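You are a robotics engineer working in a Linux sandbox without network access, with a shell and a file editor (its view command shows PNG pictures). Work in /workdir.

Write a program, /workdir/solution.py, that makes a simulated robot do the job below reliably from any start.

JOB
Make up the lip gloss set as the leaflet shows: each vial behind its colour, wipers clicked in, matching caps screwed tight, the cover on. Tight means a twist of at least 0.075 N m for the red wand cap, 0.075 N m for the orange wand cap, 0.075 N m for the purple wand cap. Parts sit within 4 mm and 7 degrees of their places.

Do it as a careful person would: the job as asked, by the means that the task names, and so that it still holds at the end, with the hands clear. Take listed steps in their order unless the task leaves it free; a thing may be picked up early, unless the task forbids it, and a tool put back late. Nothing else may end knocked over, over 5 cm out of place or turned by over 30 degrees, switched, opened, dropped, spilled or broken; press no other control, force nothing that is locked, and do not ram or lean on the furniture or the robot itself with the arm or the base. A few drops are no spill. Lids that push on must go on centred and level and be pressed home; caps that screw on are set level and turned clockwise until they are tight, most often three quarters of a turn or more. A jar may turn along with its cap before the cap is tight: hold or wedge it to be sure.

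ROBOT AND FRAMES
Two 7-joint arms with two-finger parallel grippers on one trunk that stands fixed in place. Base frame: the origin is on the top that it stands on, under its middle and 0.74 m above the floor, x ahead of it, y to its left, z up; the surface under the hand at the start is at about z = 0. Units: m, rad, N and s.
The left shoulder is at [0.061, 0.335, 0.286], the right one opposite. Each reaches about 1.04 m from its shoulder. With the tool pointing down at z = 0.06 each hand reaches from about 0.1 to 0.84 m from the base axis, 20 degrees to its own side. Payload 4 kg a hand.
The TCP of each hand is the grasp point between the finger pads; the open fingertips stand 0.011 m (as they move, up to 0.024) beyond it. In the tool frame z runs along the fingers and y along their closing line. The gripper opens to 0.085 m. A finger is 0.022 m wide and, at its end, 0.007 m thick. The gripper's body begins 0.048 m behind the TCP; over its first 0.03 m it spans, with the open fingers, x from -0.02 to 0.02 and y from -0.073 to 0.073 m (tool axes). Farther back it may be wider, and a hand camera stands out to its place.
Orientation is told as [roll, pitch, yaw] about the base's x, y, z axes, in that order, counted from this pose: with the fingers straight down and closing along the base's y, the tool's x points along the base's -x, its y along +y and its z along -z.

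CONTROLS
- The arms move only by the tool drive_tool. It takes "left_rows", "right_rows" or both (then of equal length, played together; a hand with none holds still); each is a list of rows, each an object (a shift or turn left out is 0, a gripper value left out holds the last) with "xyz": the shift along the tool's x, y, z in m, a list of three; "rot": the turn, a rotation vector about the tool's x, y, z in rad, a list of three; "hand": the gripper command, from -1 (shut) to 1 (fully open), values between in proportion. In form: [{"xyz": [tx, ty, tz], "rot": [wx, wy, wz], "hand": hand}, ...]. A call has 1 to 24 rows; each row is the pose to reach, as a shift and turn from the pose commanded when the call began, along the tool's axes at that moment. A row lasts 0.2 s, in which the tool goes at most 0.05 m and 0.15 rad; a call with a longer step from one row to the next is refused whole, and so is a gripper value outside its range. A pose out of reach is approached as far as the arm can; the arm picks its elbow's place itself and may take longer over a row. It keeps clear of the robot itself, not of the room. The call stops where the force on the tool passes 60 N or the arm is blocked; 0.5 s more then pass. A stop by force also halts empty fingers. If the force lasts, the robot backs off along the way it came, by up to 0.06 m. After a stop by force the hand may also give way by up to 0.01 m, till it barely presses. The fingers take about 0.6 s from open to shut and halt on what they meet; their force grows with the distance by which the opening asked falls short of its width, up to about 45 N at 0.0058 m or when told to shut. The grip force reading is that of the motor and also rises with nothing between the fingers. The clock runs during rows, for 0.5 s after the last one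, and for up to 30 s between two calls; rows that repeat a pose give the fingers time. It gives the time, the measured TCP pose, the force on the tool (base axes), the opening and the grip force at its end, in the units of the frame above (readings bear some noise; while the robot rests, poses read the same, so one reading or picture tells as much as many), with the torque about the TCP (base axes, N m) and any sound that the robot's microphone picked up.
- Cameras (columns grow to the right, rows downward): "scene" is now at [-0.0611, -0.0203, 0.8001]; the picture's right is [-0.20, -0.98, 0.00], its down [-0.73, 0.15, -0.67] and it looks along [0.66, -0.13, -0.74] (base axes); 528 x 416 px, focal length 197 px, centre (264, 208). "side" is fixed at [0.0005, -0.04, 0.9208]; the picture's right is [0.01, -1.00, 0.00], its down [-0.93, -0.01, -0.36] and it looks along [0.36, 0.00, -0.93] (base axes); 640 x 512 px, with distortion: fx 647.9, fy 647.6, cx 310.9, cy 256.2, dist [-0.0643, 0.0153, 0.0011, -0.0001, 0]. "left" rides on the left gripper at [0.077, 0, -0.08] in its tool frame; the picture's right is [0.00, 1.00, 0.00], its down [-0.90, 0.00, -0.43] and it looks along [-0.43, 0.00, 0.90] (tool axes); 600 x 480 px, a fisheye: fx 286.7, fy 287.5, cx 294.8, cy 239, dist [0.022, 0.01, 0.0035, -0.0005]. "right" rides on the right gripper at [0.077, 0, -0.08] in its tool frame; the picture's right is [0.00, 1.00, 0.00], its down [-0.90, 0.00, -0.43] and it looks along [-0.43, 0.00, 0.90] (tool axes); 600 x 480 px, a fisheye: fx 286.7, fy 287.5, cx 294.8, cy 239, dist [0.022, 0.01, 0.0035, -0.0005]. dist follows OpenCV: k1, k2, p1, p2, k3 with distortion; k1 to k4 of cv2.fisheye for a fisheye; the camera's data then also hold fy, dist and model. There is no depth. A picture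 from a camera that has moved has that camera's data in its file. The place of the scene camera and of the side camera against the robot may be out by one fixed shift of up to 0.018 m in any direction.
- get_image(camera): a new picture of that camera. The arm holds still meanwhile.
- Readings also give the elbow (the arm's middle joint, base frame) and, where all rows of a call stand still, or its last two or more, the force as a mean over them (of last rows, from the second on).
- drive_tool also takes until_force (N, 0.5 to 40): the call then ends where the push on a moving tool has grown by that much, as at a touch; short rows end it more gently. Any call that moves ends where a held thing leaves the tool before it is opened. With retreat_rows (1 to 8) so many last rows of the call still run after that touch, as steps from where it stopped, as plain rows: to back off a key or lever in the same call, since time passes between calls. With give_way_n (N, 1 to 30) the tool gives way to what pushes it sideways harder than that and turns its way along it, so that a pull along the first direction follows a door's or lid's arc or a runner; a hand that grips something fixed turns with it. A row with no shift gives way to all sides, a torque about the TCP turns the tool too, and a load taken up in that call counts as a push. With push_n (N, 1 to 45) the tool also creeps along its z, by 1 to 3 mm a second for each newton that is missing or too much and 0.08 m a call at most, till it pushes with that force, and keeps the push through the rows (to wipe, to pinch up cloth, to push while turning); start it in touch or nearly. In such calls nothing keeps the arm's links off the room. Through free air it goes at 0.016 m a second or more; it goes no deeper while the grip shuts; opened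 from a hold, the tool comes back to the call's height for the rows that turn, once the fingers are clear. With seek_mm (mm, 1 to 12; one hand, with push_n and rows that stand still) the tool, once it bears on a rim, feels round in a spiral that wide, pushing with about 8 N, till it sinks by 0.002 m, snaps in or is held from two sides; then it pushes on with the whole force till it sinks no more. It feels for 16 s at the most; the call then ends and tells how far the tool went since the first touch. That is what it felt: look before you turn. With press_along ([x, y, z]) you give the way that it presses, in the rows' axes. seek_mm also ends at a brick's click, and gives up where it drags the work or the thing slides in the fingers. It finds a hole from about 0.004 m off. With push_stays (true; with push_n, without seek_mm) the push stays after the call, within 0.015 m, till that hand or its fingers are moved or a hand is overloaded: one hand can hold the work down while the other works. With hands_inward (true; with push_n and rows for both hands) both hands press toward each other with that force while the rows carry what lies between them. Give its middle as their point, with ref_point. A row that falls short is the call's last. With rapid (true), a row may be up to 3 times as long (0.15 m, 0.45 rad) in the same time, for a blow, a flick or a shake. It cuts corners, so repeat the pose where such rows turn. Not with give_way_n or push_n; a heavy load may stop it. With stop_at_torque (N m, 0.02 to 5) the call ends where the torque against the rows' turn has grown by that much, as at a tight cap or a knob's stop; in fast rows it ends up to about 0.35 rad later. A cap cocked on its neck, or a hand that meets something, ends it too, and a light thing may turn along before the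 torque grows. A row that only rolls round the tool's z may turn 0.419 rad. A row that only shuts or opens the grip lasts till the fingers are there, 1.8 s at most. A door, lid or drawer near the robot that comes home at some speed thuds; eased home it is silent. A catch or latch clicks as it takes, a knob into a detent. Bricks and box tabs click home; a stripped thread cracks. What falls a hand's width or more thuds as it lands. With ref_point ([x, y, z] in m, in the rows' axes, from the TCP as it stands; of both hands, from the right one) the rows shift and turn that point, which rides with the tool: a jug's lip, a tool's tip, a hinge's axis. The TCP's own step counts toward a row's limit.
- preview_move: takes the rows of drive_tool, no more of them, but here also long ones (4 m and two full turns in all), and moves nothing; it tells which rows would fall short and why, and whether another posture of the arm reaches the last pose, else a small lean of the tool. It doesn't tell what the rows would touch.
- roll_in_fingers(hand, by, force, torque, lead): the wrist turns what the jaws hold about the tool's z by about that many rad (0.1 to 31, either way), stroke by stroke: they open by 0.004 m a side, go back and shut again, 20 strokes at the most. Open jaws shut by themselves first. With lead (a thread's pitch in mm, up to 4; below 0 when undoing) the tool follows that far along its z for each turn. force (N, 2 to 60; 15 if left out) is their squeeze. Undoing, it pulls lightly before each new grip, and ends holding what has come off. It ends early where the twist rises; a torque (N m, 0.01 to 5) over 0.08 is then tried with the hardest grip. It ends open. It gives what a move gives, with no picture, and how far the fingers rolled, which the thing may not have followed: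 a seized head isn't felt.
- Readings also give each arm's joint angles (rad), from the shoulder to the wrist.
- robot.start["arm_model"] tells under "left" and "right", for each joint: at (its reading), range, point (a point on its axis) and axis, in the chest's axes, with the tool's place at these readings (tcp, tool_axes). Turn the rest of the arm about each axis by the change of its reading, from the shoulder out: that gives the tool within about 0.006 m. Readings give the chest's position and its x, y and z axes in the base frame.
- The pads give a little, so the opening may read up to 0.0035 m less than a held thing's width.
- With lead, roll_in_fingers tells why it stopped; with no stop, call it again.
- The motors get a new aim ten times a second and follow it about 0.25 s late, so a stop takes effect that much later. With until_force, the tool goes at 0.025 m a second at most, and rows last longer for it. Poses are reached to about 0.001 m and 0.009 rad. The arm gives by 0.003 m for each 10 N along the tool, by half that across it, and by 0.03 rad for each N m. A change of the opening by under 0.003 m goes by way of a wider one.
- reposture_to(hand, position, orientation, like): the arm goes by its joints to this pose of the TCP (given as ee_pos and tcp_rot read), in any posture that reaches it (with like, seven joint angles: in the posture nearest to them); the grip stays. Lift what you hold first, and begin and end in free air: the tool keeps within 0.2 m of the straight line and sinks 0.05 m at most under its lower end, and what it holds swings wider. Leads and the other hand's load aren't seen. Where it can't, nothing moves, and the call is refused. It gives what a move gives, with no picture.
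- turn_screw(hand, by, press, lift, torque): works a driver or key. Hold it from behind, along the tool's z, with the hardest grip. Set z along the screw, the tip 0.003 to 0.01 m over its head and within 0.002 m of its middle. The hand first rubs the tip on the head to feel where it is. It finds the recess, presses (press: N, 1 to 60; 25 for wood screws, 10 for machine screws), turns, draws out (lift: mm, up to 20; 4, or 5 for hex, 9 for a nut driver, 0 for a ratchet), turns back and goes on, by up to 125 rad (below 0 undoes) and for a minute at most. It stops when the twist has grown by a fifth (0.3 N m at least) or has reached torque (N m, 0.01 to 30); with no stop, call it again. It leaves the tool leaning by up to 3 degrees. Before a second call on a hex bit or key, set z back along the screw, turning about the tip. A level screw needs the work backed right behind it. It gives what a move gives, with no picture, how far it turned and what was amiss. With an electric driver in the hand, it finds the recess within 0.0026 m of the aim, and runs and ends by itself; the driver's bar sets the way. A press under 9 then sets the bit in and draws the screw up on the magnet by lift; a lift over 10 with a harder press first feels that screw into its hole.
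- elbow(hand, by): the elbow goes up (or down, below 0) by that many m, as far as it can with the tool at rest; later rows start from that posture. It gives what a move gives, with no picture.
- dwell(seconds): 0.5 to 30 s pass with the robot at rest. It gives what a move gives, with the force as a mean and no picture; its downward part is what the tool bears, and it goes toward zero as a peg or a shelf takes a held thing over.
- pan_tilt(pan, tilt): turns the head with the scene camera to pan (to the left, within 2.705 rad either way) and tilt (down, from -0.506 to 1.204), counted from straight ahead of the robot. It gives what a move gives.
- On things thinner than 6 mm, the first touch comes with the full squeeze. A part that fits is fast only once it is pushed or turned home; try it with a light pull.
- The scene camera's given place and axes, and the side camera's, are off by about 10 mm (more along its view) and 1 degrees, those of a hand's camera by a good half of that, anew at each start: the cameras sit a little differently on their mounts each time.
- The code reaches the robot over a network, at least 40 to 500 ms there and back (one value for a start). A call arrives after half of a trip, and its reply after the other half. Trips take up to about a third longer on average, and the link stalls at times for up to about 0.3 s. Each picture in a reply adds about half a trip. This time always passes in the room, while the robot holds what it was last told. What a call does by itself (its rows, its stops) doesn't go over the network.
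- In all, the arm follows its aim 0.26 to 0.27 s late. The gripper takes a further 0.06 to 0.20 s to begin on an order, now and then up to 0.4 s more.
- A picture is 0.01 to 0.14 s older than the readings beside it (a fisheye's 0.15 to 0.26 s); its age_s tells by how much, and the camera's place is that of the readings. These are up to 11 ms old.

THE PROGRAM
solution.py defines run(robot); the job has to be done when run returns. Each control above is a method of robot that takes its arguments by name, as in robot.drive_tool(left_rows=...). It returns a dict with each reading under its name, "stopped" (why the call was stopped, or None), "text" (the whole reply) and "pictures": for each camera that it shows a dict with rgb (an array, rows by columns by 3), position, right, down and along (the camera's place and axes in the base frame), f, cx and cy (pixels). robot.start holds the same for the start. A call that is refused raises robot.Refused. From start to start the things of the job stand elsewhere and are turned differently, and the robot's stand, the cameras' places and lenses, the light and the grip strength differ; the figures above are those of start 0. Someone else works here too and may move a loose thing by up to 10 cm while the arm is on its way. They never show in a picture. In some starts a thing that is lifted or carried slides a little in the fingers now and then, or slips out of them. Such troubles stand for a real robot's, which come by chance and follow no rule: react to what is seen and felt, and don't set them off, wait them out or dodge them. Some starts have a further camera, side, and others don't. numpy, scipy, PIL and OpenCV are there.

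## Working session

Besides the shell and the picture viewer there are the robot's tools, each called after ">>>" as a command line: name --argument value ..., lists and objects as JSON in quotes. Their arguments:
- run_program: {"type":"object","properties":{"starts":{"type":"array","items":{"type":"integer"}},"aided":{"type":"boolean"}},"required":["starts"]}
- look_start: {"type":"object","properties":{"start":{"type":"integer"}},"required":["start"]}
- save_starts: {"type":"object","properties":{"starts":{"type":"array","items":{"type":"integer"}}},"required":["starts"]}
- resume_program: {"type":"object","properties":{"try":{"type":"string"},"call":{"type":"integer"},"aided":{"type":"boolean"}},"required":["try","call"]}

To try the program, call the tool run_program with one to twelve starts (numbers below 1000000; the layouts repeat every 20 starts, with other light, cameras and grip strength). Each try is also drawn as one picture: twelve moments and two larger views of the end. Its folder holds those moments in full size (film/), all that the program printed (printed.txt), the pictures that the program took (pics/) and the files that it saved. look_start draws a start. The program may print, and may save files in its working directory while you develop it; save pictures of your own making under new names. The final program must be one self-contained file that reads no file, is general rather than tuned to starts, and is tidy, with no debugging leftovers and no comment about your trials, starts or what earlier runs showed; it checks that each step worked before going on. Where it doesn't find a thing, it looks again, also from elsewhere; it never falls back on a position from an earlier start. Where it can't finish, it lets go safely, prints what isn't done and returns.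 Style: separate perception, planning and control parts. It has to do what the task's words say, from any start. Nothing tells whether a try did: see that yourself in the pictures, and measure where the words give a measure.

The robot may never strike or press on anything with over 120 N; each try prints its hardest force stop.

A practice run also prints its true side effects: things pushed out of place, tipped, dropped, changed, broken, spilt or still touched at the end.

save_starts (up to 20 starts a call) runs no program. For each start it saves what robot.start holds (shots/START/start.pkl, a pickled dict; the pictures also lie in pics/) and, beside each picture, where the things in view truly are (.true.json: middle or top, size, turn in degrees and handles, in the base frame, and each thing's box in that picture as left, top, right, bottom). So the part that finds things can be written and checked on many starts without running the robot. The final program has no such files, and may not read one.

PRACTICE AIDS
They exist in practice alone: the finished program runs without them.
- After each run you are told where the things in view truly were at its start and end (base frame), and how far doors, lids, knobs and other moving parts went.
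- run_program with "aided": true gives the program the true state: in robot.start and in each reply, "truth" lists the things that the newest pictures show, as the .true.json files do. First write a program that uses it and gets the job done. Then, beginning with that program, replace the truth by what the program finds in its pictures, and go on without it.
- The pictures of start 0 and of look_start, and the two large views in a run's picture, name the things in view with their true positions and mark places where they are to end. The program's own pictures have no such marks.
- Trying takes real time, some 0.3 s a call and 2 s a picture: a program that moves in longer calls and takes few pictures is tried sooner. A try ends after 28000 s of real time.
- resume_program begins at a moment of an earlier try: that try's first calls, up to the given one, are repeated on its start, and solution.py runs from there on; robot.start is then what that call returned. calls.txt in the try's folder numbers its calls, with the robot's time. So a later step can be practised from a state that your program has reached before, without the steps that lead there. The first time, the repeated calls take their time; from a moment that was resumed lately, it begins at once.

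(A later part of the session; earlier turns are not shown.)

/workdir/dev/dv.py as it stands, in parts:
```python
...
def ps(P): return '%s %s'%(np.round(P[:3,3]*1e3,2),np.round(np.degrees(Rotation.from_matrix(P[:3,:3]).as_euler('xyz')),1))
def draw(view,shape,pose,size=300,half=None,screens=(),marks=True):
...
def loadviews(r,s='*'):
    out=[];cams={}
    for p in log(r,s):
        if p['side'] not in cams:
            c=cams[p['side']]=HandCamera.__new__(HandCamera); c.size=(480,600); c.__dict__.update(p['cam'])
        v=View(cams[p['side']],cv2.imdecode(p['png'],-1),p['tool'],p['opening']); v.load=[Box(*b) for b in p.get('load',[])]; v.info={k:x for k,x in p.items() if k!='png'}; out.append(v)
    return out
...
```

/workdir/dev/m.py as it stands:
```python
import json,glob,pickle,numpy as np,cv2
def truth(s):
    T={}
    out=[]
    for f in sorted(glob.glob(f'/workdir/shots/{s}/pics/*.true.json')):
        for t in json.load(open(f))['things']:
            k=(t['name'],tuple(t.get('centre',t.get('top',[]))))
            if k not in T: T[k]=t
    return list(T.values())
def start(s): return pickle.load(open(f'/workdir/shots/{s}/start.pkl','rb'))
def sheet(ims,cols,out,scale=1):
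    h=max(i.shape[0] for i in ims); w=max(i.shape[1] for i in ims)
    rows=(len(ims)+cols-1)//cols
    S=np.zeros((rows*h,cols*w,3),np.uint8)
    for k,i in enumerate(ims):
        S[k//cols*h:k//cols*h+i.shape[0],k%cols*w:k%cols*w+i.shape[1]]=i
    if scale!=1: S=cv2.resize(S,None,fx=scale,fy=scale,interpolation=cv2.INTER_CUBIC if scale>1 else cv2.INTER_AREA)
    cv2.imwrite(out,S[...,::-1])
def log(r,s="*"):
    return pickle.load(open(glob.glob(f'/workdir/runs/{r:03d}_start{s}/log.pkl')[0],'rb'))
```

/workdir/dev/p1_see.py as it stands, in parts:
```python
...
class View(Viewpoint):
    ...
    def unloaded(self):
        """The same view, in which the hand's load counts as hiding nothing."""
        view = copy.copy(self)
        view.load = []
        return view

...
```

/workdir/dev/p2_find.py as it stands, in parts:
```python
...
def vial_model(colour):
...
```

```bash
cd /workdir; cat dev/p6_job.py; cat dev/trf.sh dev/tr.sh; cat dev/dv.py
```

```text
# ======================================================================================
# The job
# ======================================================================================

ATTEMPTS = 6
SWEEP = ((0.33, 0.36, 3.1), (0.30, 0.20, 2.9), (0.27, 0.04, 2.6), (0.25, 0.04, 1.6), (0.31, 0.20, 1.6))
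SEARCH_SPOTS = lattice(np.arange(0.10, 0.63, 0.13), np.arange(-0.52, 0.66, 0.13), [0.02])
AIM_OFFSETS = 0.001 * np.array([(0, 0), (1, 0), (-1, 0), (0, 1), (0, -1), (1.5, 1), (-1.5, -1), (1.5, -1), (-1.5, 1)])
HOVER = 0.014
PRESS_OPENING = 0.004
SCREW_OPENING = 0.032


class Worker:
    """Moves the arms about, looks at things, takes them up and sets them down."""

    def __init__(self, robot):
        self.link = Link(robot)
        self.arms = [Arm(self.link, side) for side in SIDES]
        self.scene = Scene()
        self.planner = Planner(self.scene, self.arms)
        self.active = self.arms[0]

    def unfold(self):
        """Draw the hands back and down, out from under the shelf, and park them."""
        for arm in self.arms:
            x, y = arm.pose[:2, 3]
            arm.reposture(arm.joints, frame((min(x, 0.30), y, 0.18), arm.pose[:3, :3]))
            arm.reposture(arm.reach.posture(arm.reach.park))

    def move(self, arm, goal):
        """Rise above the parts and cross over to above a pose."""
        space = self.planner.space(arm)
        if not arm.is_at(space.body.aloft(arm.pose)):
            arm.glide(space.body.aloft(arm.aim))
        if not arm.is_at(space.body.aloft(goal)):
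            route = space.route(arm.joints, space.body.aloft(goal))
            if route is None:
                raise Setback(f"the {arm.side} arm has no clear way")
            for joints in route:
                arm.reposture(joints)

    def travel(self, arm, goal):
        if arm is not self.active:
            self.move(self.active, self.active.reach.park)
            self.active = arm
        with self.planner.trying(goal):
            self.move(arm, goal)

    def free_arms(self):
        """The arms that may be sent to look, the active one first."""
        return [self.active] + [arm for arm in self.arms if arm is not self.active and not self.active.load]

    def look_at(self, points, screens, views, arms):
        arm, tool = self.planner.close_view(arms, points, screens, views)
        if tool is None:
            return []
        self.travel(arm, tool)
        return [arm.look()]

    def sweep(self, arm):
        """Pictures of an arm's half of the table."""
        views, side = [], np.sign(arm.reach.shoulder[1])
        for tool in [arm.reach.park] + [tool_pose((x, side * y, 0.18), side * yaw) for x, y, yaw in SWEEP]:
            self.travel(arm, tool)
            views.append(arm.look())
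        return views

    def calibrate(self, arm):
        """Learn a hand camera's mount, and the stand's pose, from pictures of the stand."""
        stand, fits = self.scene.stand, []
        for tool in self.planner.calibration_views(arm):
            self.travel(arm, tool)
            fits.append(sight_stand(stand.model, arm.look(), stand.middle))
        sound = [fit for fit in fits if fit.support > stand.model.least_support]
        pose = calibrate_mount(arm.camera, stand.model.standing, sound) if len(sound) >= 4 else None
        if pose is None:
            if sound:
                self.scene.put(stand, on_table(sound[-1].pose))
            raise Setback(f"the {arm.side} camera's pictures of the stand disagree")
        self.scene.put(stand, pose, [fit.edges[0].view for fit in sound])
        return list(stand.views)

    def seek(self, thing):
        """Search the table for a lost thing, outward from where it was last known to be."""
        views, spots = [], list(SEARCH_SPOTS)
        while spots:
            here = self.active.pose[:3, 3]
            spot = spots.pop(np.argmin([length(s - thing.last_place) + 0.4 * length(s - here) for s in spots]))
            near = [view for view in views if length(view.eye - spot) < 0.27 and view.shows([spot])[0]]
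            if len(near) < 3:
                views += self.look_at([spot], (), near, self.free_arms())
                if len(views) > 1 and self.scene.locate(thing, nearest_views(views, spot, count=5)):
                    return
        raise Setback(f"the {thing.name} is nowhere to be seen")

    def inspect(self, thing):
        """Measure a thing's pose from close by, and catch up with changes around it."""
        for _ in range(4):
            if thing.pose is None:
                self.seek(thing)
            expected, views = thing.middle, []
            points = apply(thing.pose, thing.model.landmarks)
            for k in range(2 if tilt(thing.pose) < 0.1 else 3):
                views += self.look_at(points, self.scene.screens(thing), views, self.free_arms()[:1 if k else 2])
            if not self.scene.track(thing, views):
                self.scene.lose(thing)
            elif length(thing.middle - expected) < 0.03:
                return
        raise Setback(f"the {thing.name} could not be measured")

    def take(self, thing, pick):
        arm = pick.arm
        self.travel(arm, pick.tool)
        with self.planner.trying(pick.tool):
            arm.set_opening(pick.grip.opening)
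            depth = max(box.corners()[:, 2].max() for box in thing.boxes) - Solid(finger_boxes(arm.opening)).lowest(pick.tool)
            arm.descend(raised(pick.tool, depth + HOVER))
        planned = thing.pose
        if not self.scene.confirm(thing, arm.look()):
            raise Setback(f"the {thing.name} is no longer where it was")
        tool = shift(*thing.middle - apply(planned, thing.model.standing.middle)) @ pick.tool
        with self.planner.trying(pick.tool):
            arm.descend(tool)
            arm.settle(tool, tolerance=0.0007)
            arm.grasp(thing, pick.grip)
        self.scene.lose(thing)
        arm.glide(raised(arm.aim, 0.02), 0.006)

    def placing(self, arm, goal):
        load = arm.load
        cost, tool = self.planner.placing(arm, load.thing, load.pose, load.grip.opening, goal)
        if cost == np.inf:
            raise Setback(f"the {arm.side} hand can't bring the {load.thing.name} to its place")
        return tool

    def measure_load(self, arm, view):
        fit = refine_held(arm.load.thing.model, view.tool @ arm.load.pose, view.unloaded())
        if fit.support > 0.4:
            arm.load.pose = inverse(view.tool) @ fit.pose

    def let_go(self, arm):
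        self.scene.put(arm.load.thing, arm.release())

    def set_down(self, arm, goal):
        """Lower the load until it rests at a pose, and let go."""
        tool = self.placing(arm, goal)
        self.travel(arm, tool)
        if not arm.feel(raised(tool, HOVER), step=0.005):
            arm.feel(raised(tool, -0.003))
        self.let_go(arm)

    def hover(self, arm, seat):
        """Hold the load just over a seat, having seen that the stand is still there.
        Returns the load's pose in the seat, turned as it is held."""
        stand = self.scene.stand
        for _ in range(3):
            tool = self.placing(arm, raised(stand.pose @ seat.pose, seat.rest))
            self.travel(arm, tool)
            if not arm.feel(raised(tool, seat.entry + HOVER - seat.rest), step=0.005):
                view = arm.look()
                self.measure_load(arm, view)
                if self.scene.confirm(stand, view.unloaded() if arm.load.thing is self.scene.cover else view):
                    held = arm.pose @ arm.load.pose
                    return max(equivalents(arm.load.thing.model, stand.pose @ seat.pose),
                               key=lambda pose: pose[:3, 0] @ held[:3, 0])
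            self.inspect(stand)
        raise Setback("the stand is not where it was")

    def insert(self, arm, seat):
        """Lower the load into a seat and let go; where it lands on a rim, try a little to the side."""
        for offset in AIM_OFFSETS:
            goal = self.hover(arm, seat)
            tool, foot = goal @ shift(*offset) @ inverse(arm.load.pose), arm.load.pose[:3, 3]
            for height in sorted({seat.entry, seat.catch}, reverse=True):
                if arm.feel(raised(tool, height + 0.004), step=0.003):
                    break
                arm.settle(raised(tool, height + 0.004), foot)
            else:
                touched = arm.feel(raised(tool, -0.006))
                if touched and (arm.pose @ arm.load.pose)[2, 3] < goal[2, 3] + seat.rest:
                    self.let_go(arm)
                    return
        raise Setback(f"the {arm.load.thing.name} does not go in")

    def put_back(self):
        """Return whatever is held to where it was taken from."""
        for arm in self.arms:
            if arm.load:
                self.set_down(arm, arm.load.origin)

    def reach_onto(self, thing, height, opening, twist=0.0):
        """Bring an empty hand straight over a seated thing.  Returns the arm and the tool pose at
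        which the fingertips are at the given height."""
        choice = self.planner.overhead(thing, height, opening, self.free_arms(), twist)
        if choice is None:
            raise Setback(f"no hand can come down on the {thing.name}")
        arm, tool = choice
        self.travel(arm, tool)
        arm.set_opening(opening)
        arm.descend(raised(tool, 0.025))
        if not self.scene.confirm(self.scene.stand, arm.look()):
            raise Setback("the stand is no longer where it was")
        return arm, tool


class Job(Worker):
    """The steps of the job.  Each looks first, does what is still to do, and checks the result."""

    def __init__(self, robot):
        super().__init__(robot)
        self.views = []
        self.sockets = {}

    def steps(self):
        yield "survey the table", self.survey
        for arm in self.arms[::-1]:
            yield f"calibrate the {arm.side} camera", lambda arm=arm: self.views.extend(self.calibrate(arm))
        yield "find the parts", lambda: self.scene.locate_all(self.views)
        yield "bring the stand within reach", self.prepare_stand
        yield "read the stand's labels", self.read_stand
        for step, words in ((self.fit_vial, "stand the {} vial behind its colour"),
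                            (self.fit_wiper, "click a wiper into the {} vial"), (self.fit_cap, "screw the {} cap tight")):
            for colour in COLOURS:
                yield words.format(colour), partial(step, colour)
        yield "put the cover on", self.fit_cover

    def attempt(self, step):
        for remaining in reversed(range(ATTEMPTS)):
            try:
                self.put_back()
                return step()
            except Setback as setback:
                if not remaining:
                    raise
                print(f"Trying again: {setback}")

    def survey(self):
        """Get a first idea of where the leaflet and the stand are."""
        scene = self.scene
        self.views = [view for arm in self.arms for view in self.sweep(arm)]
        scene.leaflet.pose = mark_guesses(scene.leaflet.model, self.views)[0]
        scene.room = room_boxes(scene.leaflet.pose)
        fit = max((sight_stand(scene.stand.model, view) for view in self.views), key=lambda fit: fit.support)
        if fit.support < scene.stand.model.least_support:
            raise Setback("the stand is nowhere to be seen")
        scene.put(scene.stand, on_table(fit.pose))

    def make_stand_workable(self):
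        """Move the stand, no farther than needed, if the hands can't work on it where it is."""
        stand = self.scene.stand
        if self.planner.workable(stand.pose, most_cost=3.0):
            return False
        self.inspect(stand)
        places = self.planner.free_places(stand, turn(z=heading(stand.pose)))
        self.relocate(stand, filter(self.planner.workable, places))
        return True

    def relocate(self, thing, places):
        for place in itertools.islice(places, 12):
            pick = self.planner.pick(thing, place)
            if pick:
                self.take(thing, pick)
                self.set_down(pick.arm, place)
                self.inspect(thing)
                return
        raise Setback(f"no hand can take hold of the {thing.name}")

    def prepare_stand(self):
        if self.make_stand_workable():
            self.views = [view for arm in self.arms[::-1] for view in self.calibrate(arm)]

    def read_stand(self):
        """Tell the stand's front from its back, and note which socket lies behind which colour."""
        stand, views = self.scene.stand, list(self.scene.stand.views)
        screens = self.scene.screens(stand)
        for spin in 2 * spins(2):
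            for _ in range(2):
                clarity, colours = read_labels(stand.pose, views, screens)
                if clarity > 0.12:
                    self.sockets = dict(zip(colours, SOCKETS))
                    return
                stand.turn_round()
            labels = apply(stand.pose @ spin, lattice(SOCKETS, [-STAND_HALF[1] - 0.001], [LABEL_LEVEL]))
            eaves = block(*np.add(STAND_HALF, 0.005), STAND_TOP, STAND_TOP + 0.001).moved(stand.pose)
            views += self.look_at(labels, [eaves, *screens], views[-1:], self.free_arms())
        self.inspect(stand)
        raise Setback("the stand's labels can't be read")

    def install(self, part, seat):
        """Bring a part to its seat, unless it is seen there already."""
        stand = self.scene.stand
        if stand.pose is None:
            self.inspect(stand)
        self.inspect(part)
        if not seat.holds(stand.pose, part.pose):
            pick = self.planner.pick(part, raised(stand.pose @ seat.pose, seat.rest))
            if pick is None:
                if not self.make_stand_workable():
                    self.relocate(part, self.planner.free_places(part, lying(part.model)))
                raise Setback(f"the {part.name} could not be brought to its place in one move")
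            self.take(part, pick)
            self.insert(pick.arm, seat)
            self.inspect(part)
        if not seat.holds(stand.pose, part.pose):
            raise Setback(f"the {part.name} is not in its place")
        self.scene.seat(part)

    def fit_vial(self, colour):
        self.install(self.scene.vials[colour], vial_seat(self.sockets[colour]))

    def fit_wiper(self, colour):
        wiper, seat, snaps = self.scene.wipers[colour], wiper_seat(self.sockets[colour]), self.link.snaps
        self.install(wiper, seat)
        arm, tool = self.reach_onto(wiper, seat.pose[2, 3] + WIPER_HEIGHT, PRESS_OPENING)
        for force in (8, 16, 24):
            arm.feel(raised(tool, -0.012), force)
            home = abs(arm.pose[2, 3] - tool[2, 3]) < 0.0013
            if home and self.link.snaps > snaps:
                break
        arm.set_opening(SCREW_OPENING)
        if not home:
            raise Setback(f"the {colour} vial's wiper has not clicked in")
        wiper.pose = shift(*wiper.pose[:2, 3], seat.pose[2, 3])
        self.scene.seat(wiper)

    def fit_cap(self, colour):
        cap, seat = self.scene.caps[colour], cap_seat(self.sockets[colour])
        self.install(cap, seat)
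        arm, tool = self.reach_onto(cap, seat.pose[2, 3] + 0.019, SCREW_OPENING, twist=1.0)
        arm.descend(tool)
        arm.settle(tool)
        tight = arm.run_down() and arm.tighten(2 * CAP_RADIUS)
        arm.set_opening(SCREW_OPENING)
        self.inspect(cap)
        if not tight or abs(cap.pose[2, 3] - seat.pose[2, 3]) > 0.002:
            raise Setback(f"the {colour} cap is not screwed down tight")
        self.scene.seat(cap)

    def fit_cover(self):
        self.install(self.scene.cover, cover_seat())

    def withdraw(self):
        self.move(self.active, self.active.reach.park)


def run(robot):
    job = Job(robot)
    job.unfold()
    steps = list(job.steps())
    try:
        while steps:
            job.attempt(steps[0][1])
            steps.pop(0)
        print("The set is made up.")
    except Setback as setback:
        print(f"Stopped, as {setback}.  Still to do: {'; '.join(words for words, _ in steps)}.")
    job.attempt(job.withdraw)
#!/bin/bash
sed -E 's/ q \[[^]]*\]//; s/ +/ /g; s/\[ /[/g; s/, /,/g; s/; the commanded pose now.*//' /workdir/runs/$(printf %03d $1)_*$2*/trace.txt
#!/bin/bash
# tr.sh run start  -> trace without force/torque
sed -E 's/ F \[[^]]*\] T \[[^]]*\]//; s/ +/ /g; s/\[ /[/g' /workdir/runs/$(printf %03d $1)_start$2/trace.txt
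import sys,os,glob,types,pickle,time
from m import *
PARTS=sorted(glob.glob('/workdir/dev/p[0-9]_*.py'))
S=types.ModuleType('S'); sys.modules['S']=S
for f in PARTS: exec(compile(open(f).read(),f,'exec'),S.__dict__)
globals().update({k:v for k,v in S.__dict__.items() if not k.startswith('__')})
np.set_printoptions(linewidth=200,suppress=True,precision=2)
def tpose(t): return shift(t['centre'][0],t['centre'][1],t['foot_top_z'][0])@turn(z=np.radians(t['yaw']))
def ps(P): return '%s %s'%(np.round(P[:3,3]*1e3,2),np.round(np.degrees(Rotation.from_matrix(P[:3,:3]).as_euler('xyz')),1))
def draw(view,shape,pose,size=300,half=None,screens=(),marks=True):
    e=match_edges(view,shape,pose,2,screens); u=view.project(apply(pose,e.points))
    if len(u)==0: u=view.project(apply(pose,[shape.middle]))
    c=np.round((u.max(0)+u.min(0))/2); half=half or int((u.max(0)-u.min(0)).max()*.6+8)
    k=size/(2*half+1)
    M=np.array([[k,0,(half+.5-c[0])*k-.5],[0,k,(half+.5-c[1])*k-.5]])
    im=cv2.warpAffine(np.clip(view.rgb,0,255).astype(np.uint8),M,(size,size),flags=cv2.INTER_CUBIC)
    if marks:
      for p,f in zip(u,e.found&(abs(e.misses(pose))<1.2)):
        q=M@np.r_[p,1]; cv2.circle(im,(int(round(q[0])),int(round(q[1]))),1,(0,255,0) if f else (0,200,255),-1)
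    return np.ascontiguousarray(im[::-1,::-1])
def loadviews(r,s='*'):
    out=[];cams={}
    for p in log(r,s):
        if p['side'] not in cams:
            c=cams[p['side']]=HandCamera.__new__(HandCamera); c.size=(480,600); c.__dict__.update(p['cam'])
        v=View(cams[p['side']],cv2.imdecode(p['png'],-1),p['tool'],p['opening']); v.load=[Box(*b) for b in p.get('load',[])]; v.info={k:x for k,x in p.items() if k!='png'}; out.append(v)
    return out
def u8(v,g=1): return np.ascontiguousarray(np.clip(v.rgb*g,0,255).astype(np.uint8)[::-1,::-1])
def crop(v,P,half,size=300,g=1.2):
    u=v.project(np.array([P],float))[0]
    return cv2.resize(cv2.getRectSubPix(np.clip(v.rgb*g,0,255).astype(np.uint8),(2*half,2*half),tuple(map(float,u)))[::-1,::-1],(size,size),interpolation=cv2.INTER_CUBIC)
def recal(V,sel):
    m=stand_model()
    for side in SIDES:
        W=[v for v in sel if v.info['side']==side]
        if not W: continue
        W[0].camera.mount=shift(*CAMERA_PLACE) @ turn(y=-CAMERA_PITCH) @ turn(z=np.pi / 2)
        fits=[fit_shape(m.standing,mark_guesses(m,[v])[0],[v],freedom(height=.01,tip=.02)) for v in W]
        r=calibrate_mount(W[0].camera,m.standing,fits); print('cal',side,ps(r),ps(W[0].camera.mount))
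```

```bash
cd /workdir; cat dev/m.py; ls runs/013*; for s in 0 5 13; do echo "== $s"; grep -E "HELD|SETBACK|END|Traceback" runs/013_start$s/trace.txt | sed -E 's/ +/ /g; s/\[ /[/g' | awk '{k=$1" "$2" "$3; if(k==p){n++; if(n<3)print}else{if(n>=3)print "   ...x"n+1; n=0; print}; p=k}'; done
```

```text
import json,glob,pickle,numpy as np,cv2
def truth(s):
    T={}
    out=[]
    for f in sorted(glob.glob(f'/workdir/shots/{s}/pics/*.true.json')):
        for t in json.load(open(f))['things']:
            k=(t['name'],tuple(t.get('centre',t.get('top',[]))))
            if k not in T: T[k]=t
    return list(T.values())
def start(s): return pickle.load(open(f'/workdir/shots/{s}/start.pkl','rb'))
def sheet(ims,cols,out,scale=1):
    h=max(i.shape[0] for i in ims); w=max(i.shape[1] for i in ims)
    rows=(len(ims)+cols-1)//cols
    S=np.zeros((rows*h,cols*w,3),np.uint8)
    for k,i in enumerate(ims):
        S[k//cols*h:k//cols*h+i.shape[0],k%cols*w:k%cols*w+i.shape[1]]=i
    if scale!=1: S=cv2.resize(S,None,fx=scale,fy=scale,interpolation=cv2.INTER_CUBIC if scale>1 else cv2.INTER_AREA)
    cv2.imwrite(out,S[...,::-1])
def log(r,s="*"):
    return pickle.load(open(glob.glob(f'/workdir/runs/{r:03d}_start{s}/log.pkl')[0],'rb'))
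runs/013_start0:
calls.txt
film
film.png
log.pkl
pics
printed.txt
solution.py
trace.txt

runs/013_start13:
calls.txt
film
film.png
log.pkl
pics
printed.txt
solution.py
trace.txt

runs/013_start5:
calls.txt
film
film.png
log.pkl
pics
printed.txt
solution.py
trace.txt
== 0
 HELD red vial sup 0.82/76 moved [-0. 2.3 -2.6] [-0.8 -0. 0. ] ERR [-2.2 1.3 -3.1] yaw -37.0 tilt 0
 HELD red vial sup 0.80/76 moved [-0. 0. -0.] [-0. -0. -0.] ERR [-1.8 1. -2.4] yaw -37.0 tilt 1
 HELD red vial sup 0.82/76 moved [-0. 0. 0.] [0. -0. 0.] ERR [-2. 1.8 -2.6] yaw -37.0 tilt 1
   ...x9
 SETBACK the red vial does not go in
 HELD red vial sup 0.80/79 moved [-0.1 1.9 -2.3] [-0.9 0. -0. ] ERR [-1.5 1.4 -2.2] yaw -37.0 tilt 0
 HELD red vial sup 0.82/79 moved [-0. 0. 0.] [0. 0. -0.] ERR [-2.6 2. -2.9] yaw -37.0 tilt 1
 HELD red vial sup 0.80/79 moved [-0. 0. 0.] [-0. 0. 0.] ERR [-2.4 1.8 -2.7] yaw -37.0 tilt 1
   ...x4
 HELD orange vial sup 0.77/74 moved [-0.1 -0.1 0.3] [-0. 0. -0.] ERR [-0.5 0.2 -0.2] yaw -127.0 tilt 0
 HELD orange vial sup 0.74/74 moved [-0.1 -0. 0. ] [0. 0. -0.] ERR [-0. 0.2 -0.5] yaw -127.0 tilt 0
 HELD purple vial sup 0.78/74 moved [-1.5 -0. -2.2] [-0. -0.6 -0. ] ERR [-1.8 1.7 -2.1] yaw -128.0 tilt 0
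 HELD purple vial sup 0.77/74 moved [-0. -0. 0.] [-0. 0. -0.] ERR [-2.4 1.3 -2.2] yaw -128.0 tilt 1
 HELD purple vial sup 0.80/74 moved [0. -0. -0.1] [-0. -0. -0.] ERR [-1.9 1.6 -2.4] yaw -127.0 tilt 1
   ...x7
 HELD wiper sup 0.65/43 moved [0. 0. 0.5] [0. -0. 0.] ERR [-0. 0.3 0.5] yaw -142.0 tilt 1
 HELD wiper sup 0.75/44 moved [-0. -0. 2.1] [0. -0. 0.] ERR [1.6 -0.8 1.8] yaw -142.0 tilt 2
 HELD wiper sup 0.67/43 moved [0. 0. -0.7] [-0. -0. -0.] ERR [-0.3 -0.1 -0.3] yaw 128.0 tilt 1
 HELD red cap sup 0.71/48 moved [-0. -0.1 0.1] [-0. 0. -0.] ERR [-0.2 -0. -0.2] yaw -176.0 tilt 0
 HELD orange cap sup 0.57/70 moved [0. -0.1 -0.7] [-0.1 -0. 0. ] ERR [-1. 0.6 0.5] yaw -86.0 tilt 1
 HELD purple cap sup 0.52/60 moved [-0. -0.1 -0.2] [-0. 0. -0.] ERR [0.1 -0.4 0.9] yaw -176.0 tilt 0
 HELD cover sup 0.75/241 moved [-1.6 -0.5 -1.6] [-0.1 -0.2 -0.3] ERR [-0.8 0.7 -0.1] yaw 143.0 tilt 0
END real 1196 cpu 111
== 5
 HELD red vial sup 0.81/80 moved [0. 1.5 -1.2] [-0.1 -0. 0. ] ERR [-1.3 0.7 -1.7] yaw -30.0 tilt 0
 HELD red vial sup 0.81/80 moved [-0. -0. -0.] [-0. -0. 0.] ERR [-1.7 0.3 -1.1] yaw -30.0 tilt 0
 HELD red vial sup 0.84/80 moved [-0. -0. -0.] [-0. -0. 0.] ERR [-2.2 0.7 -1. ] yaw -30.0 tilt 0
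   ...x4
 HELD orange vial sup 0.68/79 moved [-0. -0. 0.6] [-0. 0. -0.] ERR [-0.7 0.4 -0.1] yaw -120.0 tilt 0
 HELD purple vial sup 0.42/110 moved [-0. -0. 0.6] [-0. -0. -0.] ERR [-0.6 -0.4 0.6] yaw -120.0 tilt 0
 HELD wiper sup 0.64/50 moved [0. -0. -0.5] [0. -0. 0.] ERR [-0.4 0.5 -0.7] yaw -105.0 tilt 0
 SETBACK the wiper is not in its place
 HELD wiper sup 0.91/54 moved [0. -0. 2.4] [0. 0. 0.] ERR [-0.6 -0. 1. ] yaw -99.0 tilt 0
 HELD wiper sup 0.94/54 moved [0. -0. 1.1] [-0. -0. 0.] ERR [1.1 -0.7 1.3] yaw -28.0 tilt 1
 HELD red cap sup 0.56/72 moved [-0. 0. -0.4] [0. -0. 0.] ERR [0.2 -0.5 -0. ] yaw -10.0 tilt 0
 HELD orange cap sup 0.81/54 moved [-0. 0. 2.6] [0. 0. -0.] ERR [0.5 -0.2 -0. ] yaw -67.0 tilt 0
 SETBACK the left arm has no clear way
 SETBACK the left arm has no clear way
 SETBACK the left arm has no clear way
   ...x12
Traceback (most recent call last):
END real 857 cpu 103
== 13
 HELD red vial sup 0.69/77 moved [-0.1 0.1 0.3] [0. 0. -0.] ERR [-0.9 0.3 -1.5] yaw -46.0 tilt 0
 HELD orange vial sup 0.68/77 moved [-0.1 0.1 -0.4] [0. 0. -0.] ERR [0.2 -0. -1.2] yaw -136.0 tilt 0
 HELD purple vial sup 0.60/78 moved [-1.9 -0.1 -2.9] [0. -1. -0.] ERR [-1.9 1.6 -3.2] yaw 44.0 tilt 0
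 HELD purple vial sup 0.53/78 moved [0. -0.1 -0.2] [0. -0. -0.] ERR [-1.9 1.8 -4. ] yaw 44.0 tilt 1
 HELD purple vial sup 0.57/79 moved [-0. -0.1 0. ] [0. -0. -0.] ERR [-2.7 2.2 -3.4] yaw 44.0 tilt 1
   ...x9
 HELD wiper sup 0.59/46 moved [0. -0. 0.1] [-0. -0. -0.] ERR [-0.2 -0.9 -0.4] yaw -126.0 tilt 1
 HELD wiper sup 0.57/51 moved [0. -0.1 -0.4] [-0. -0. -0.] ERR [-0.7 0.7 -1.1] yaw -153.0 tilt 2
 HELD wiper sup 0.85/52 moved [0. -0.1 0. ] [-0. 0. 0.] ERR [0.2 0.4 -0.7] yaw -172.0 tilt 3
 HELD red cap sup 0.62/53 moved [-0. 0. 0.5] [0. 0. 0.] ERR [-0.1 -0.2 0.3] yaw 81.0 tilt 0
 HELD orange cap sup 0.83/71 moved [-0. 0. 0.5] [0. 0. -0.] ERR [-0.4 0.3 0.2] yaw 21.0 tilt 0
 HELD purple cap sup 0.67/72 moved [-0. -0. 0.1] [-0. 0. -0.] ERR [-0.3 -0.1 -0.1] yaw 51.0 tilt 0
 SETBACK the purple cap is not screwed down tight
 HELD cover sup 0.73/231 moved [-0.3 -0. 0.3] [0. 0.1 -0. ] ERR [0.4 -0.3 0.2] yaw 133.0 tilt 0
END real 1550 cpu 109
```

```bash
cd /workdir/dev; cat > t9.py <<'E'
from dv import *
ims=[]
for s in (0,5,13):
    V=loadviews(13,s); seen=set()
    for k,v in enumerate(V):
        h=v.info['held']
        if h and 'vial' in h[0] and h[0] not in seen:
            seen.add(h[0]); m=vial_model(h[0].split()[0]); P=v.tool@h[1]
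            print(s,k,h[0],ps(h[1]))
            if len(ims)<12: ims+= [draw(v.unloaded(),m.bare,P,400,marks=False),draw(v.unloaded(),m.bare,P,400)]
sheet(ims,4,'/workdir/view/a.png')
E
python3 t9.py
```

```text
0 25 red vial [ 0.11  0.   55.89] [-180.    0.  -90.]
0 46 orange vial [ 0.02  0.   55.54] [180.   -0.1   0. ]
0 53 purple vial [-0.11  0.   55.23] [180.   -0.1   0. ]
5 25 red vial [-0.38  0.   56.11] [-179.9    0.   -90. ]
5 34 orange vial [-0.34  0.   55.86] [180.   -0.3   0. ]
5 40 purple vial [14.29  0.   54.81] [180.   19.9   0. ]
13 25 red vial [-0.13  0.   55.3 ] [-180.    0.  -90.]
13 31 orange vial [-0.57  0.   55.71] [-180.    0.  -90.]
13 37 purple vial [ 0.08  0.   55.61] [180.    0.1   0. ]
```

View /workdir/view/a.png

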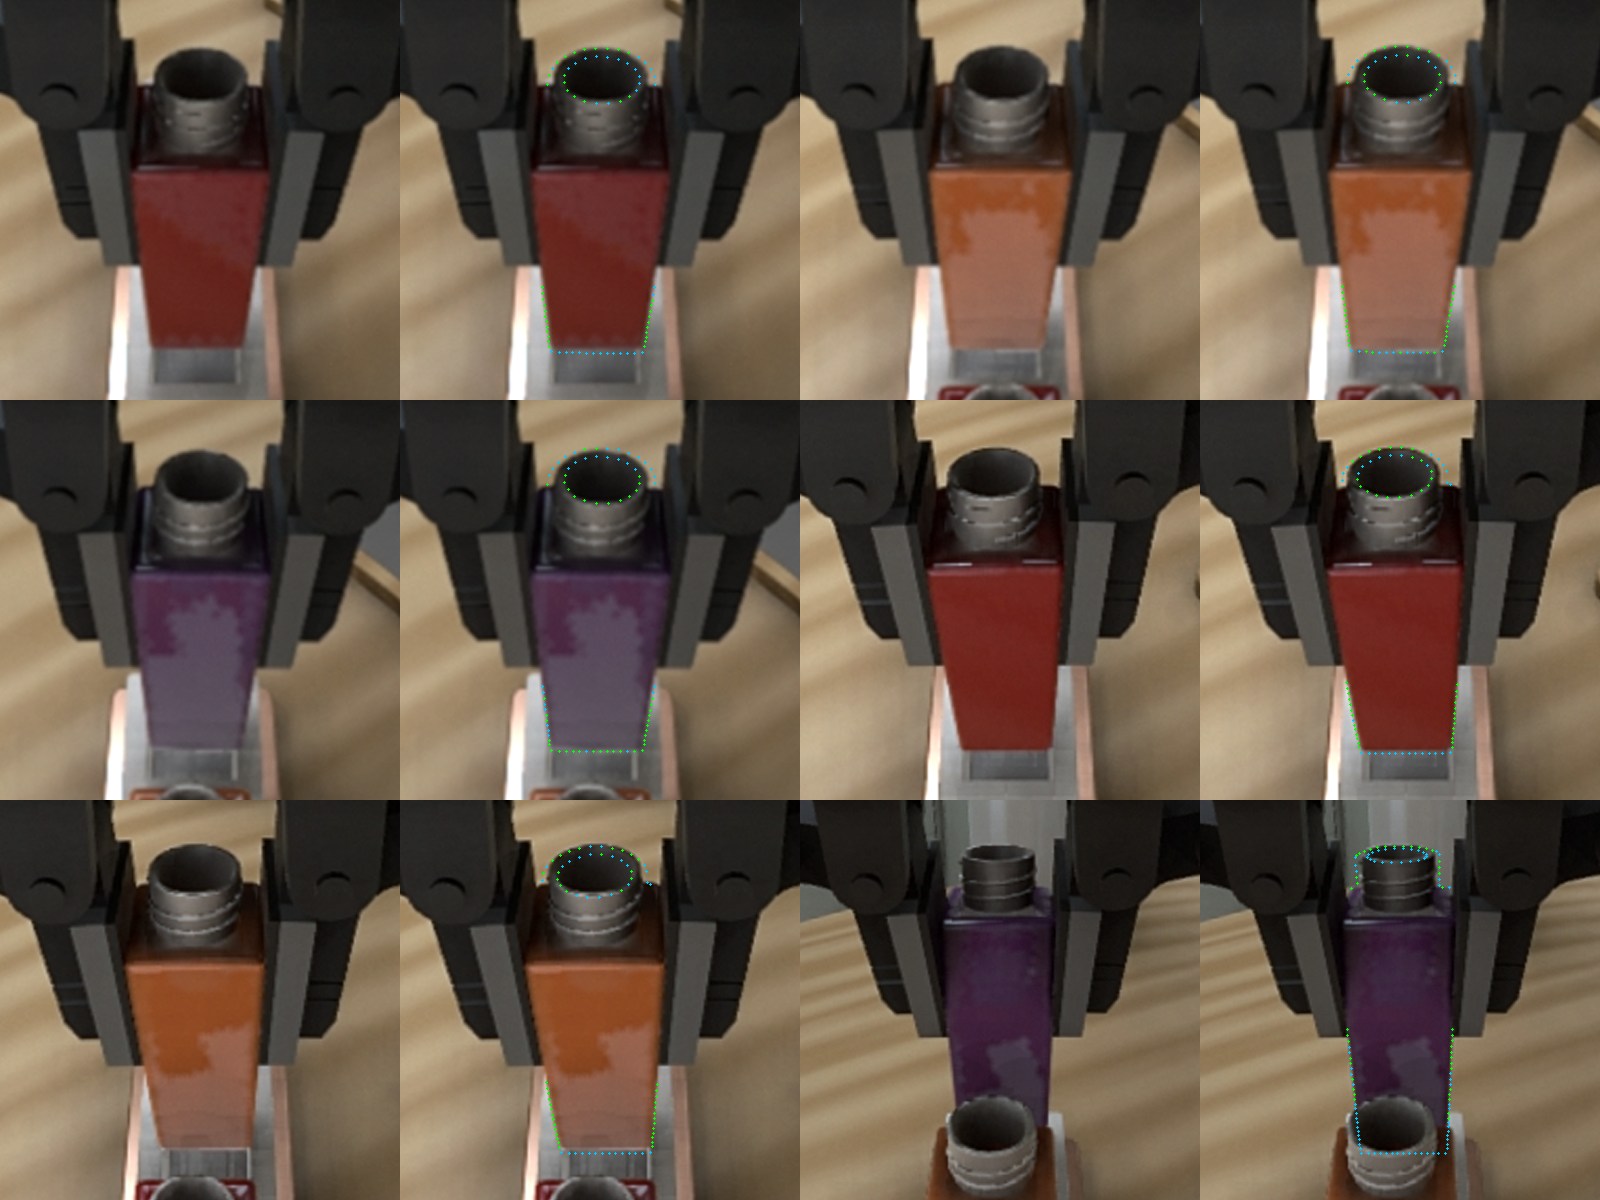

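```bash
cd /workdir; dev/trf.sh 13 start5 | awk '/fit_wiper/{f=1} f' | cut -c1-210 | sed 's/fit_wiper>//' | head -95
```

```text
#153 t=420 inspect>look_at>move>reposture L [324.3 305. 150.2] [0.0,0.003,1.045] F [0.1,0.0,-0.4] T [0.0,-0.01,-0.01] w 32.2 0.0 | 
#154 inspect>look_at>look PIC 43
#155 t=428 inspect>look_at>move>reposture L [324.2 305.2 150.2] [0.002,-0.002,3.142] F [-0.4,0.5,-0.4] T [-0.01,-0.04,0.04] w 32.2 0.0 | 
#156 inspect>look_at>look PIC 44
 LOC wiper [43,44] True sup 1.00 0.1s [323.9 304.9 9.1] [0. 0. 0.] ERR [-0.1 -0.1 -0.4] yaw -75.0 tilt 0
#157 t=431 take>set_opening L [324.2 305.2 150.1] [0.002,-0.002,3.142] F [0.3,0.5,-0.8] T [0.0,-0.01,-0.01] w 28.5 0.0 | 
#158 t=436 take>descend>glide {'until_force': 4} L [323.8 304.1 61.7] [0.0,0.004,3.142] F [0.2,0.6,-1.0] T [0.03,0.0,0.01] w 28.5 0.0 | 
#159 take>look PIC 45
 CONF wiper True sup 0.96/48 [323.9 304.8 9.4] [0. 0. 0.] ERR [-0.1 -0.2 -0.1] yaw -75.0 tilt 0
#160 t=440 take>descend>glide {'until_force': 4} L [323.2 303.8 39.6] [0.0,0.004,3.142] F [0.2,-0.6,0.4] T [-0.02,-0.01,-0.02] w 28.5 0.1 | 
#161 t=441 take>settle L [324.2 304.9 39.9] [0.0,0.004,3.142] F [0.3,-0.5,0.4] T [-0.02,0.02,0.01] w 28.5 0.0 | 
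#162 t=442 take>grasp>set_opening L [324.9 305.2 39.7] [0.0,0.004,3.142] F [-0.2,-0.6,-0.8] T [-0.02,-0.03,-0.01] w 13.4 8.8 | 
#163 t=445 take>glide L [325.3 305.3 59.1] [0.0,0.005,3.142] F [-0.4,-0.5,-0.8] T [0.01,0.02,-0.04] w 13.4 11.8 | 
#164 t=448 insert>hover>move>glide L [324.2 305.4 157.4] [0.0,0.005,3.142] F [1.0,0.0,-0.5] T [0.0,-0.01,0.02] w 13.4 11.3 | 
#165 t=450 insert>hover>move>reposture L [333.3 150.7 156.7] [0.0,0.005,2.618] F [-0.5,0.2,-0.3] T [0.01,-0.04,0.01] w 13.4 10.6 | 
#166 t=452 insert>hover>feel {'until_force': 4} L [332.5 151. 127.6] [0.0,0.005,2.619] F [-0.2,0.8,-0.6] T [-0.03,0.01,0.0] w 13.4 11.0 | 
#167 insert>hover>look PIC 46
 HELD wiper sup 0.64/50 moved [0. -0. -0.5] [0. -0. 0.] ERR [-0.4 0.5 -0.7] yaw -105.0 tilt 0
 CONF stand True sup 0.72/128 [296. 172.2 0. ] [0. 0. 150.] ERR [0. 0.2 0. ] yaw 150.0 tilt 0
#168 t=456 insert>feel {'until_force': 4} L [333. 150.6 118. ] [0.0,0.005,2.619] F [0.5,0.6,0.4] T [0.01,0.02,0.04] w 13.4 10.8 | 
#169 t=459 insert>feel {'until_force': 4} L [333.3 150.7 106.1] [0.002,0.005,2.619] F [0.5,-0.1,0.1] T [0.02,0.05,0.01] w 13.4 10.6 | stopped in row 12 (left hand): the force on the tool changed by as
#170 t=460 insert>let_go>release>set_opening L [333.4 150.6 106. ] [0.002,0.005,2.619] F [-0.5,0.9,1.2] T [0.01,0.03,0.0] w 25.1 0.1 | 
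#171 t=463 inspect>look_at>move>glide L [333.6 151. 150.6] [0.002,0.007,2.62] F [0.1,0.0,0.4] T [0.03,0.0,-0.01] w 25.1 0.1 | 
#172 t=464 inspect>look_at>move>reposture L [291.7 151.5 150.2] [0.0,0.007,2.618] F [-0.7,-0.4,-0.1] T [-0.03,0.0,-0.02] w 25.1 0.1 | 
#173 inspect>look_at>look PIC 47
#174 t=467 inspect>look_at>move>reposture L [332. 191.4 150.3] [0.003,-0.002,3.138] F [0.6,-0.2,-0.3] T [0.02,0.03,0.01] w 25.1 0.1 | 
#175 inspect>look_at>look PIC 48
 LOC stand [47,48] True sup 0.80 1.3s [295.9 172.5 0. ] [0. 0. 150.4] ERR [-0.1 0.5 0. ] yaw 150.0 tilt 0
 LOC wiper [47,48] True sup 0.76 3.4s [332.2 153.7 91.8] [179.6 2.6 175.3] ERR [-0.5 2.7 5.3] yaw -102.0 tilt 0
 SETBACK the wiper is not in its place
#176 t=477 inspect>look_at>move>reposture L [292.8 154. 151. ] [0.002,0.0,-3.138] F [-0.8,0.8,0.4] T [0.03,0.0,-0.03] w 25.1 0.1 | 
#177 inspect>look_at>look PIC 49
#178 t=482 inspect>look_at>move>reposture L [252.7 114.2 150.4] [-0.003,-0.002,2.615] F [0.3,0.2,0.0] T [0.02,-0.02,-0.02] w 25.1 0.0 | 
#179 inspect>look_at>look PIC 50
#180 t=490 inspect>look_at>move>reposture L [372.6 233.6 150.9] [-0.003,-0.003,3.14] F [-0.4,-0.2,-0.2] T [0.02,0.0,0.0] w 25.1 0.0 | 
#181 inspect>look_at>look PIC 51
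 LOC stand [49,50,51] True sup 0.85 0.2s [295.8 172.5 0. ] [0. 0. 149.9] ERR [-0.2 0.5 0. ] yaw 150.0 tilt 0
 LOC wiper [49,50,51] True sup 0.90 1.0s [332.6 151.2 72.6] [0. 0. 0.] ERR [-0.4 0.2 1.1] yaw -102.0 tilt 0
#182 t=494 reach_onto>move>reposture L [332.8 151.1 150.6] [-0.001,0.0,2.562] F [0.4,-0.4,0.1] T [0.02,0.0,-0.02] w 25.1 0.0 | 
#183 t=496 reach_onto>set_opening L [332.7 151.1 150.5] [-0.001,0.0,2.562] F [0.4,-0.2,-0.9] T [-0.02,-0.04,-0.01] w 4.2 0.1 | 
#184 t=498 reach_onto>descend>glide {'until_force': 4} L [332.1 151.4 135.5] [-0.001,0.0,2.562] F [0.2,-1.1,-0.2] T [-0.02,0.04,-0.02] w 4.2 0.1 | 
#185 reach_onto>look PIC 52
 CONF stand True sup 0.74/144 [295.8 172.5 0. ] [0. 0. 149.9] ERR [-0.2 0.5 0. ] yaw 150.0 tilt 0
#186 t=504 feel {'until_force': 8} L [332.9 150.5 109.7] [-0.001,0.002,2.562] F [0.3,0.2,0.6] T [0.02,-0.01,0.01] w 3.5 0.1 | heard: snap / stopped in row 22 (left hand): the force on the tool changed
#187 t=506 set_opening L [332.7 151.7 110.3] [0.0,0.002,2.562] F [-0.2,0.8,-0.7] T [-0.04,-0.01,-0.02] w 32.2 0.0 | 
#188 t=508 inspect>look_at>move>glide L [333.1 151.4 149.7] [0.0,0.002,2.562] F [0.5,-0.7,-0.1] T [0.0,0.0,-0.03] w 32.2 0.1 | 
#189 t=511 inspect>look_at>move>reposture L [310.7 358.6 150. ] [0.002,0.003,2.62] F [-0.1,-0.4,0.8] T [0.0,-0.03,0.02] w 32.2 0.0 | 
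#190 inspect>look_at>look PIC 53
#191 t=519 inspect>look_at>move>reposture L [310.6 358.4 149.7] [0.002,0.003,-1.574] F [-0.2,-0.2,0.2] T [-0.01,-0.03,-0.01] w 32.2 0.0 | 
#192 inspect>look_at>look PIC 54
 LOC wiper [53,54] True sup 1.00 0.2s [310.3 358.1 9.3] [0. 0. 0.] ERR [0.3 0.1 -0.2] yaw -75.0 tilt 0
#193 t=526 take>move>reposture L [318.5 358.3 152.1] [-0.005,-0.349,-3.14] F [-0.8,0.3,0.8] T [0.0,-0.01,0.0] w 32.2 0.0 | 
#194 t=528 take>set_opening L [318.5 358.3 152.3] [-0.005,-0.347,-3.138] F [0.5,-0.5,-0.1] T [0.01,0.01,-0.01] w 28.8 0.0 | 
#195 t=533 take>descend>glide {'until_force': 4} L [319. 357.9 63.8] [0.004,-0.347,-3.142] F [0.0,0.4,1.4] T [0.01,-0.04,0.02] w 28.8 0.0 | 
#196 take>look PIC 55
 CONF wiper True sup 1.00/48 [310.3 357.9 8.9] [0. 0. 0.] ERR [-0.7 -0.1 -0.6] yaw -75.0 tilt 0
#197 t=537 take>descend>glide {'until_force': 4} L [318.3 357.7 37.8] [0.004,-0.347,-3.142] F [0.7,0.7,-0.3] T [0.04,0.02,0.01] w 28.8 0.0 | 
#198 t=538 take>grasp>set_opening L [318.4 357.7 37.9] [0.004,-0.347,-3.142] F [-0.5,-0.3,0.3] T [0.01,-0.03,0.01] w 13.5 9.8 | 
#199 t=541 take>glide L [319. 358. 58.5] [0.004,-0.346,-3.142] F [-0.1,0.8,-0.1] T [0.0,0.0,0.0] w 13.5 9.0 | 
#200 t=543 insert>hover>move>glide L [319. 357.8 156.9] [0.004,-0.346,-3.142] F [-0.4,-0.2,0.5] T [-0.03,0.01,0.01] w 13.5 9.0 | 
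#201 t=546 insert>hover>move>reposture L [303. 168.8 155.4] [-0.002,-0.347,2.621] F [-0.1,0.2,0.4] T [0.0,0.0,-0.01] w 13.4 8.4 | 
#202 t=549 insert>hover>feel {'until_force': 4} L [303.4 168.9 126.2] [0.0,-0.347,2.613] F [-0.5,0.2,1.0] T [-0.01,0.02,0.0] w 13.4 8.4 | 
#203 insert>hover>look PIC 56
 HELD wiper sup 0.91/54 moved [0. -0. 2.4] [0. 0. 0.] ERR [-0.6 -0. 1. ] yaw -99.0 tilt 0
 CONF stand True sup 0.84/193 [295.8 172.4 0. ] [0. 0. 150.1] ERR [-0.2 0.4 0. ] yaw 150.0 tilt 0
#204 t=552 insert>feel {'until_force': 4} L [302.9 167.6 114.5] [0.0,-0.347,2.613] F [0.2,0.8,-0.2] T [0.02,-0.03,0.01] w 13.4 8.1 | 
#205 t=554 insert>settle L [302.7 168.6 113.4] [0.0,-0.347,2.613] F [-0.4,0.7,-0.5] T [0.01,0.03,-0.02] w 13.4 7.9 | 
#206 t=557 insert>feel {'until_force': 4} L [303.1 168.5 104.4] [0.0,-0.347,2.613] F [0.3,0.9,0.7] T [0.02,0.02,0.02] w 13.4 8.2 | stopped in row 10 (left hand): the force on the tool changed by as mu
#207 t=558 insert>let_go>release>set_opening L [303.1 169.5 104.6] [0.0,-0.347,2.613] F [0.2,0.3,-0.3] T [-0.01,0.01,0.02] w 25.5 0.1 | 
#208 t=561 inspect>look_at>move>glide L [303.1 168.7 154.1] [0.0,-0.346,2.613] F [-0.7,-0.2,-0.1] T [-0.01,0.01,-0.01] w 25.5 0.0 | 
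#209 t=563 inspect>look_at>move>reposture L [256.3 172.8 150.4] [0.0,0.004,2.616] F [0.0,0.2,-0.3] T [0.01,-0.01,-0.01] w 25.5 0.0 | 
#210 inspect>look_at>look PIC 57
#211 t=568 inspect>look_at>move>reposture L [256.1 172.9 150.6] [0.0,0.002,-2.621] F [-0.9,0.0,-0.4] T [-0.01,-0.02,0.02] w 25.5 0.0 | 
#212 inspect>look_at>look PIC 58
 LOC stand [57,58] True sup 0.77 1.1s [296.3 172.6 0. ] [0. 0. 150.3] ERR [0.3 0.6 -0. ] yaw 150.0 tilt 0
 LOC wiper [57,58] True sup 0.98 0.2s [296.2 172.7 72.3] [-0. 0. -30.3] ERR [0.2 -0.3 0.8] yaw -99.0 tilt 0
#213 t=575 reach_onto>move>reposture L [295.8 173.3 150.3] [0.0,-0.002,2.555] F [0.3,0.5,0.2] T [0.01,0.0,0.04] w 25.5 0.0 | 
#214 t=576 reach_onto>set_opening L [295.7 173.3 150.2] [0.0,-0.002,2.555] F [-0.1,0.2,-0.1] T [0.03,0.01,-0.02] w 3.7 0.1 | 
#215 t=579 reach_onto>descend>glide {'until_force': 4} L [296.6 171.7 135.2] [0.0,-0.002,2.555] F [0.5,0.4,0.2] T [-0.01,0.01,0.0] w 3.7 0.0 | 
#216 reach_onto>look PIC 59
 CONF stand True sup 0.72/200 [296.1 172.7 0. ] [0. 0. 150.5] ERR [0.1 0.7 0. ] yaw 150.0 tilt 0
#217 t=585 feel {'until_force': 8} L [297.5 172.3 109.7] [0.0,-0.002,2.555] F [0.0,-0.6,0.8] T [0.03,-0.01,-0.01] w 3.0 0.3 | heard: snap / stopped in row 20 (left hand): the force on the tool changed
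#218 t=586 set_opening L [297.4 172.3 109.7] [0.0,-0.002,2.555] F [-0.2,-0.8,-0.4] T [-0.01,0.0,0.04] w 32.2 0.1 | 
#219 t=589 inspect>look_at>move>glide L [297.4 171.9 150.9] [0.0,0.0,2.555] F [0.5,-0.2,0.4] T [-0.02,0.03,-0.01] w 32.2 0.0 | 
#220 t=592 inspect>look_at>move>reposture L [283.2 401.3 150.5] [0.002,-0.002,2.614] F [0.7,-0.1,0.2] T [-0.01,0.01,-0.02] w 32.2 0.0 | 
#221 inspect>look_at>look PIC 60
#222 t=600 inspect>look_at>move>reposture L [282.9 400.8 149.8] [0.001,0.002,-1.572] F [0.1,0.0,0.5] T [0.0,-0.02,0.01] w 32.2 0.0 | 
#223 inspect>look_at>look PIC 61
 LOC wiper [60,61] True sup 1.00 0.2s [282.9 400.5 9.4] [0. 0. 0.] ERR [-0.1 0.5 -0.1] yaw 32.0 tilt 0
#224 t=606 take>move>reposture L [290.7 405. 152.3] [0.0,-0.349,-2.62] F [0.2,0.3,0.4] T [-0.01,0.02,0.01] w 32.2 0.0 | 
#225 t=608 take>set_opening L [290.2 404.9 152.3] [-0.002,-0.349,-2.62] F [0.0,0.2,-0.3] T [0.02,0.01,-0.02] w 28.4 0.1 | 
#226 t=613 take>descend>glide {'until_force': 4} L [289.3 404.3 63.5] [-0.002,-0.349,-2.62] F [0.0,-0.2,-0.3] T [0.03,0.02,-0.02] w 28.4 0.1 | 
#227 take>look PIC 62
 CONF wiper True sup 1.00/48 [282.9 400.5 9.5] [0. 0. 0.] ERR [-0.1 0.5 -0. ] yaw 32.0 tilt 0
#228 t=617 take>descend>glide {'until_force': 4} L [289. 404.3 38.5] [-0.002,-0.351,-2.62] F [-0.8,0.8,0.8] T [-0.01,0.02,-0.03] w 28.4 0.0 | 
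```

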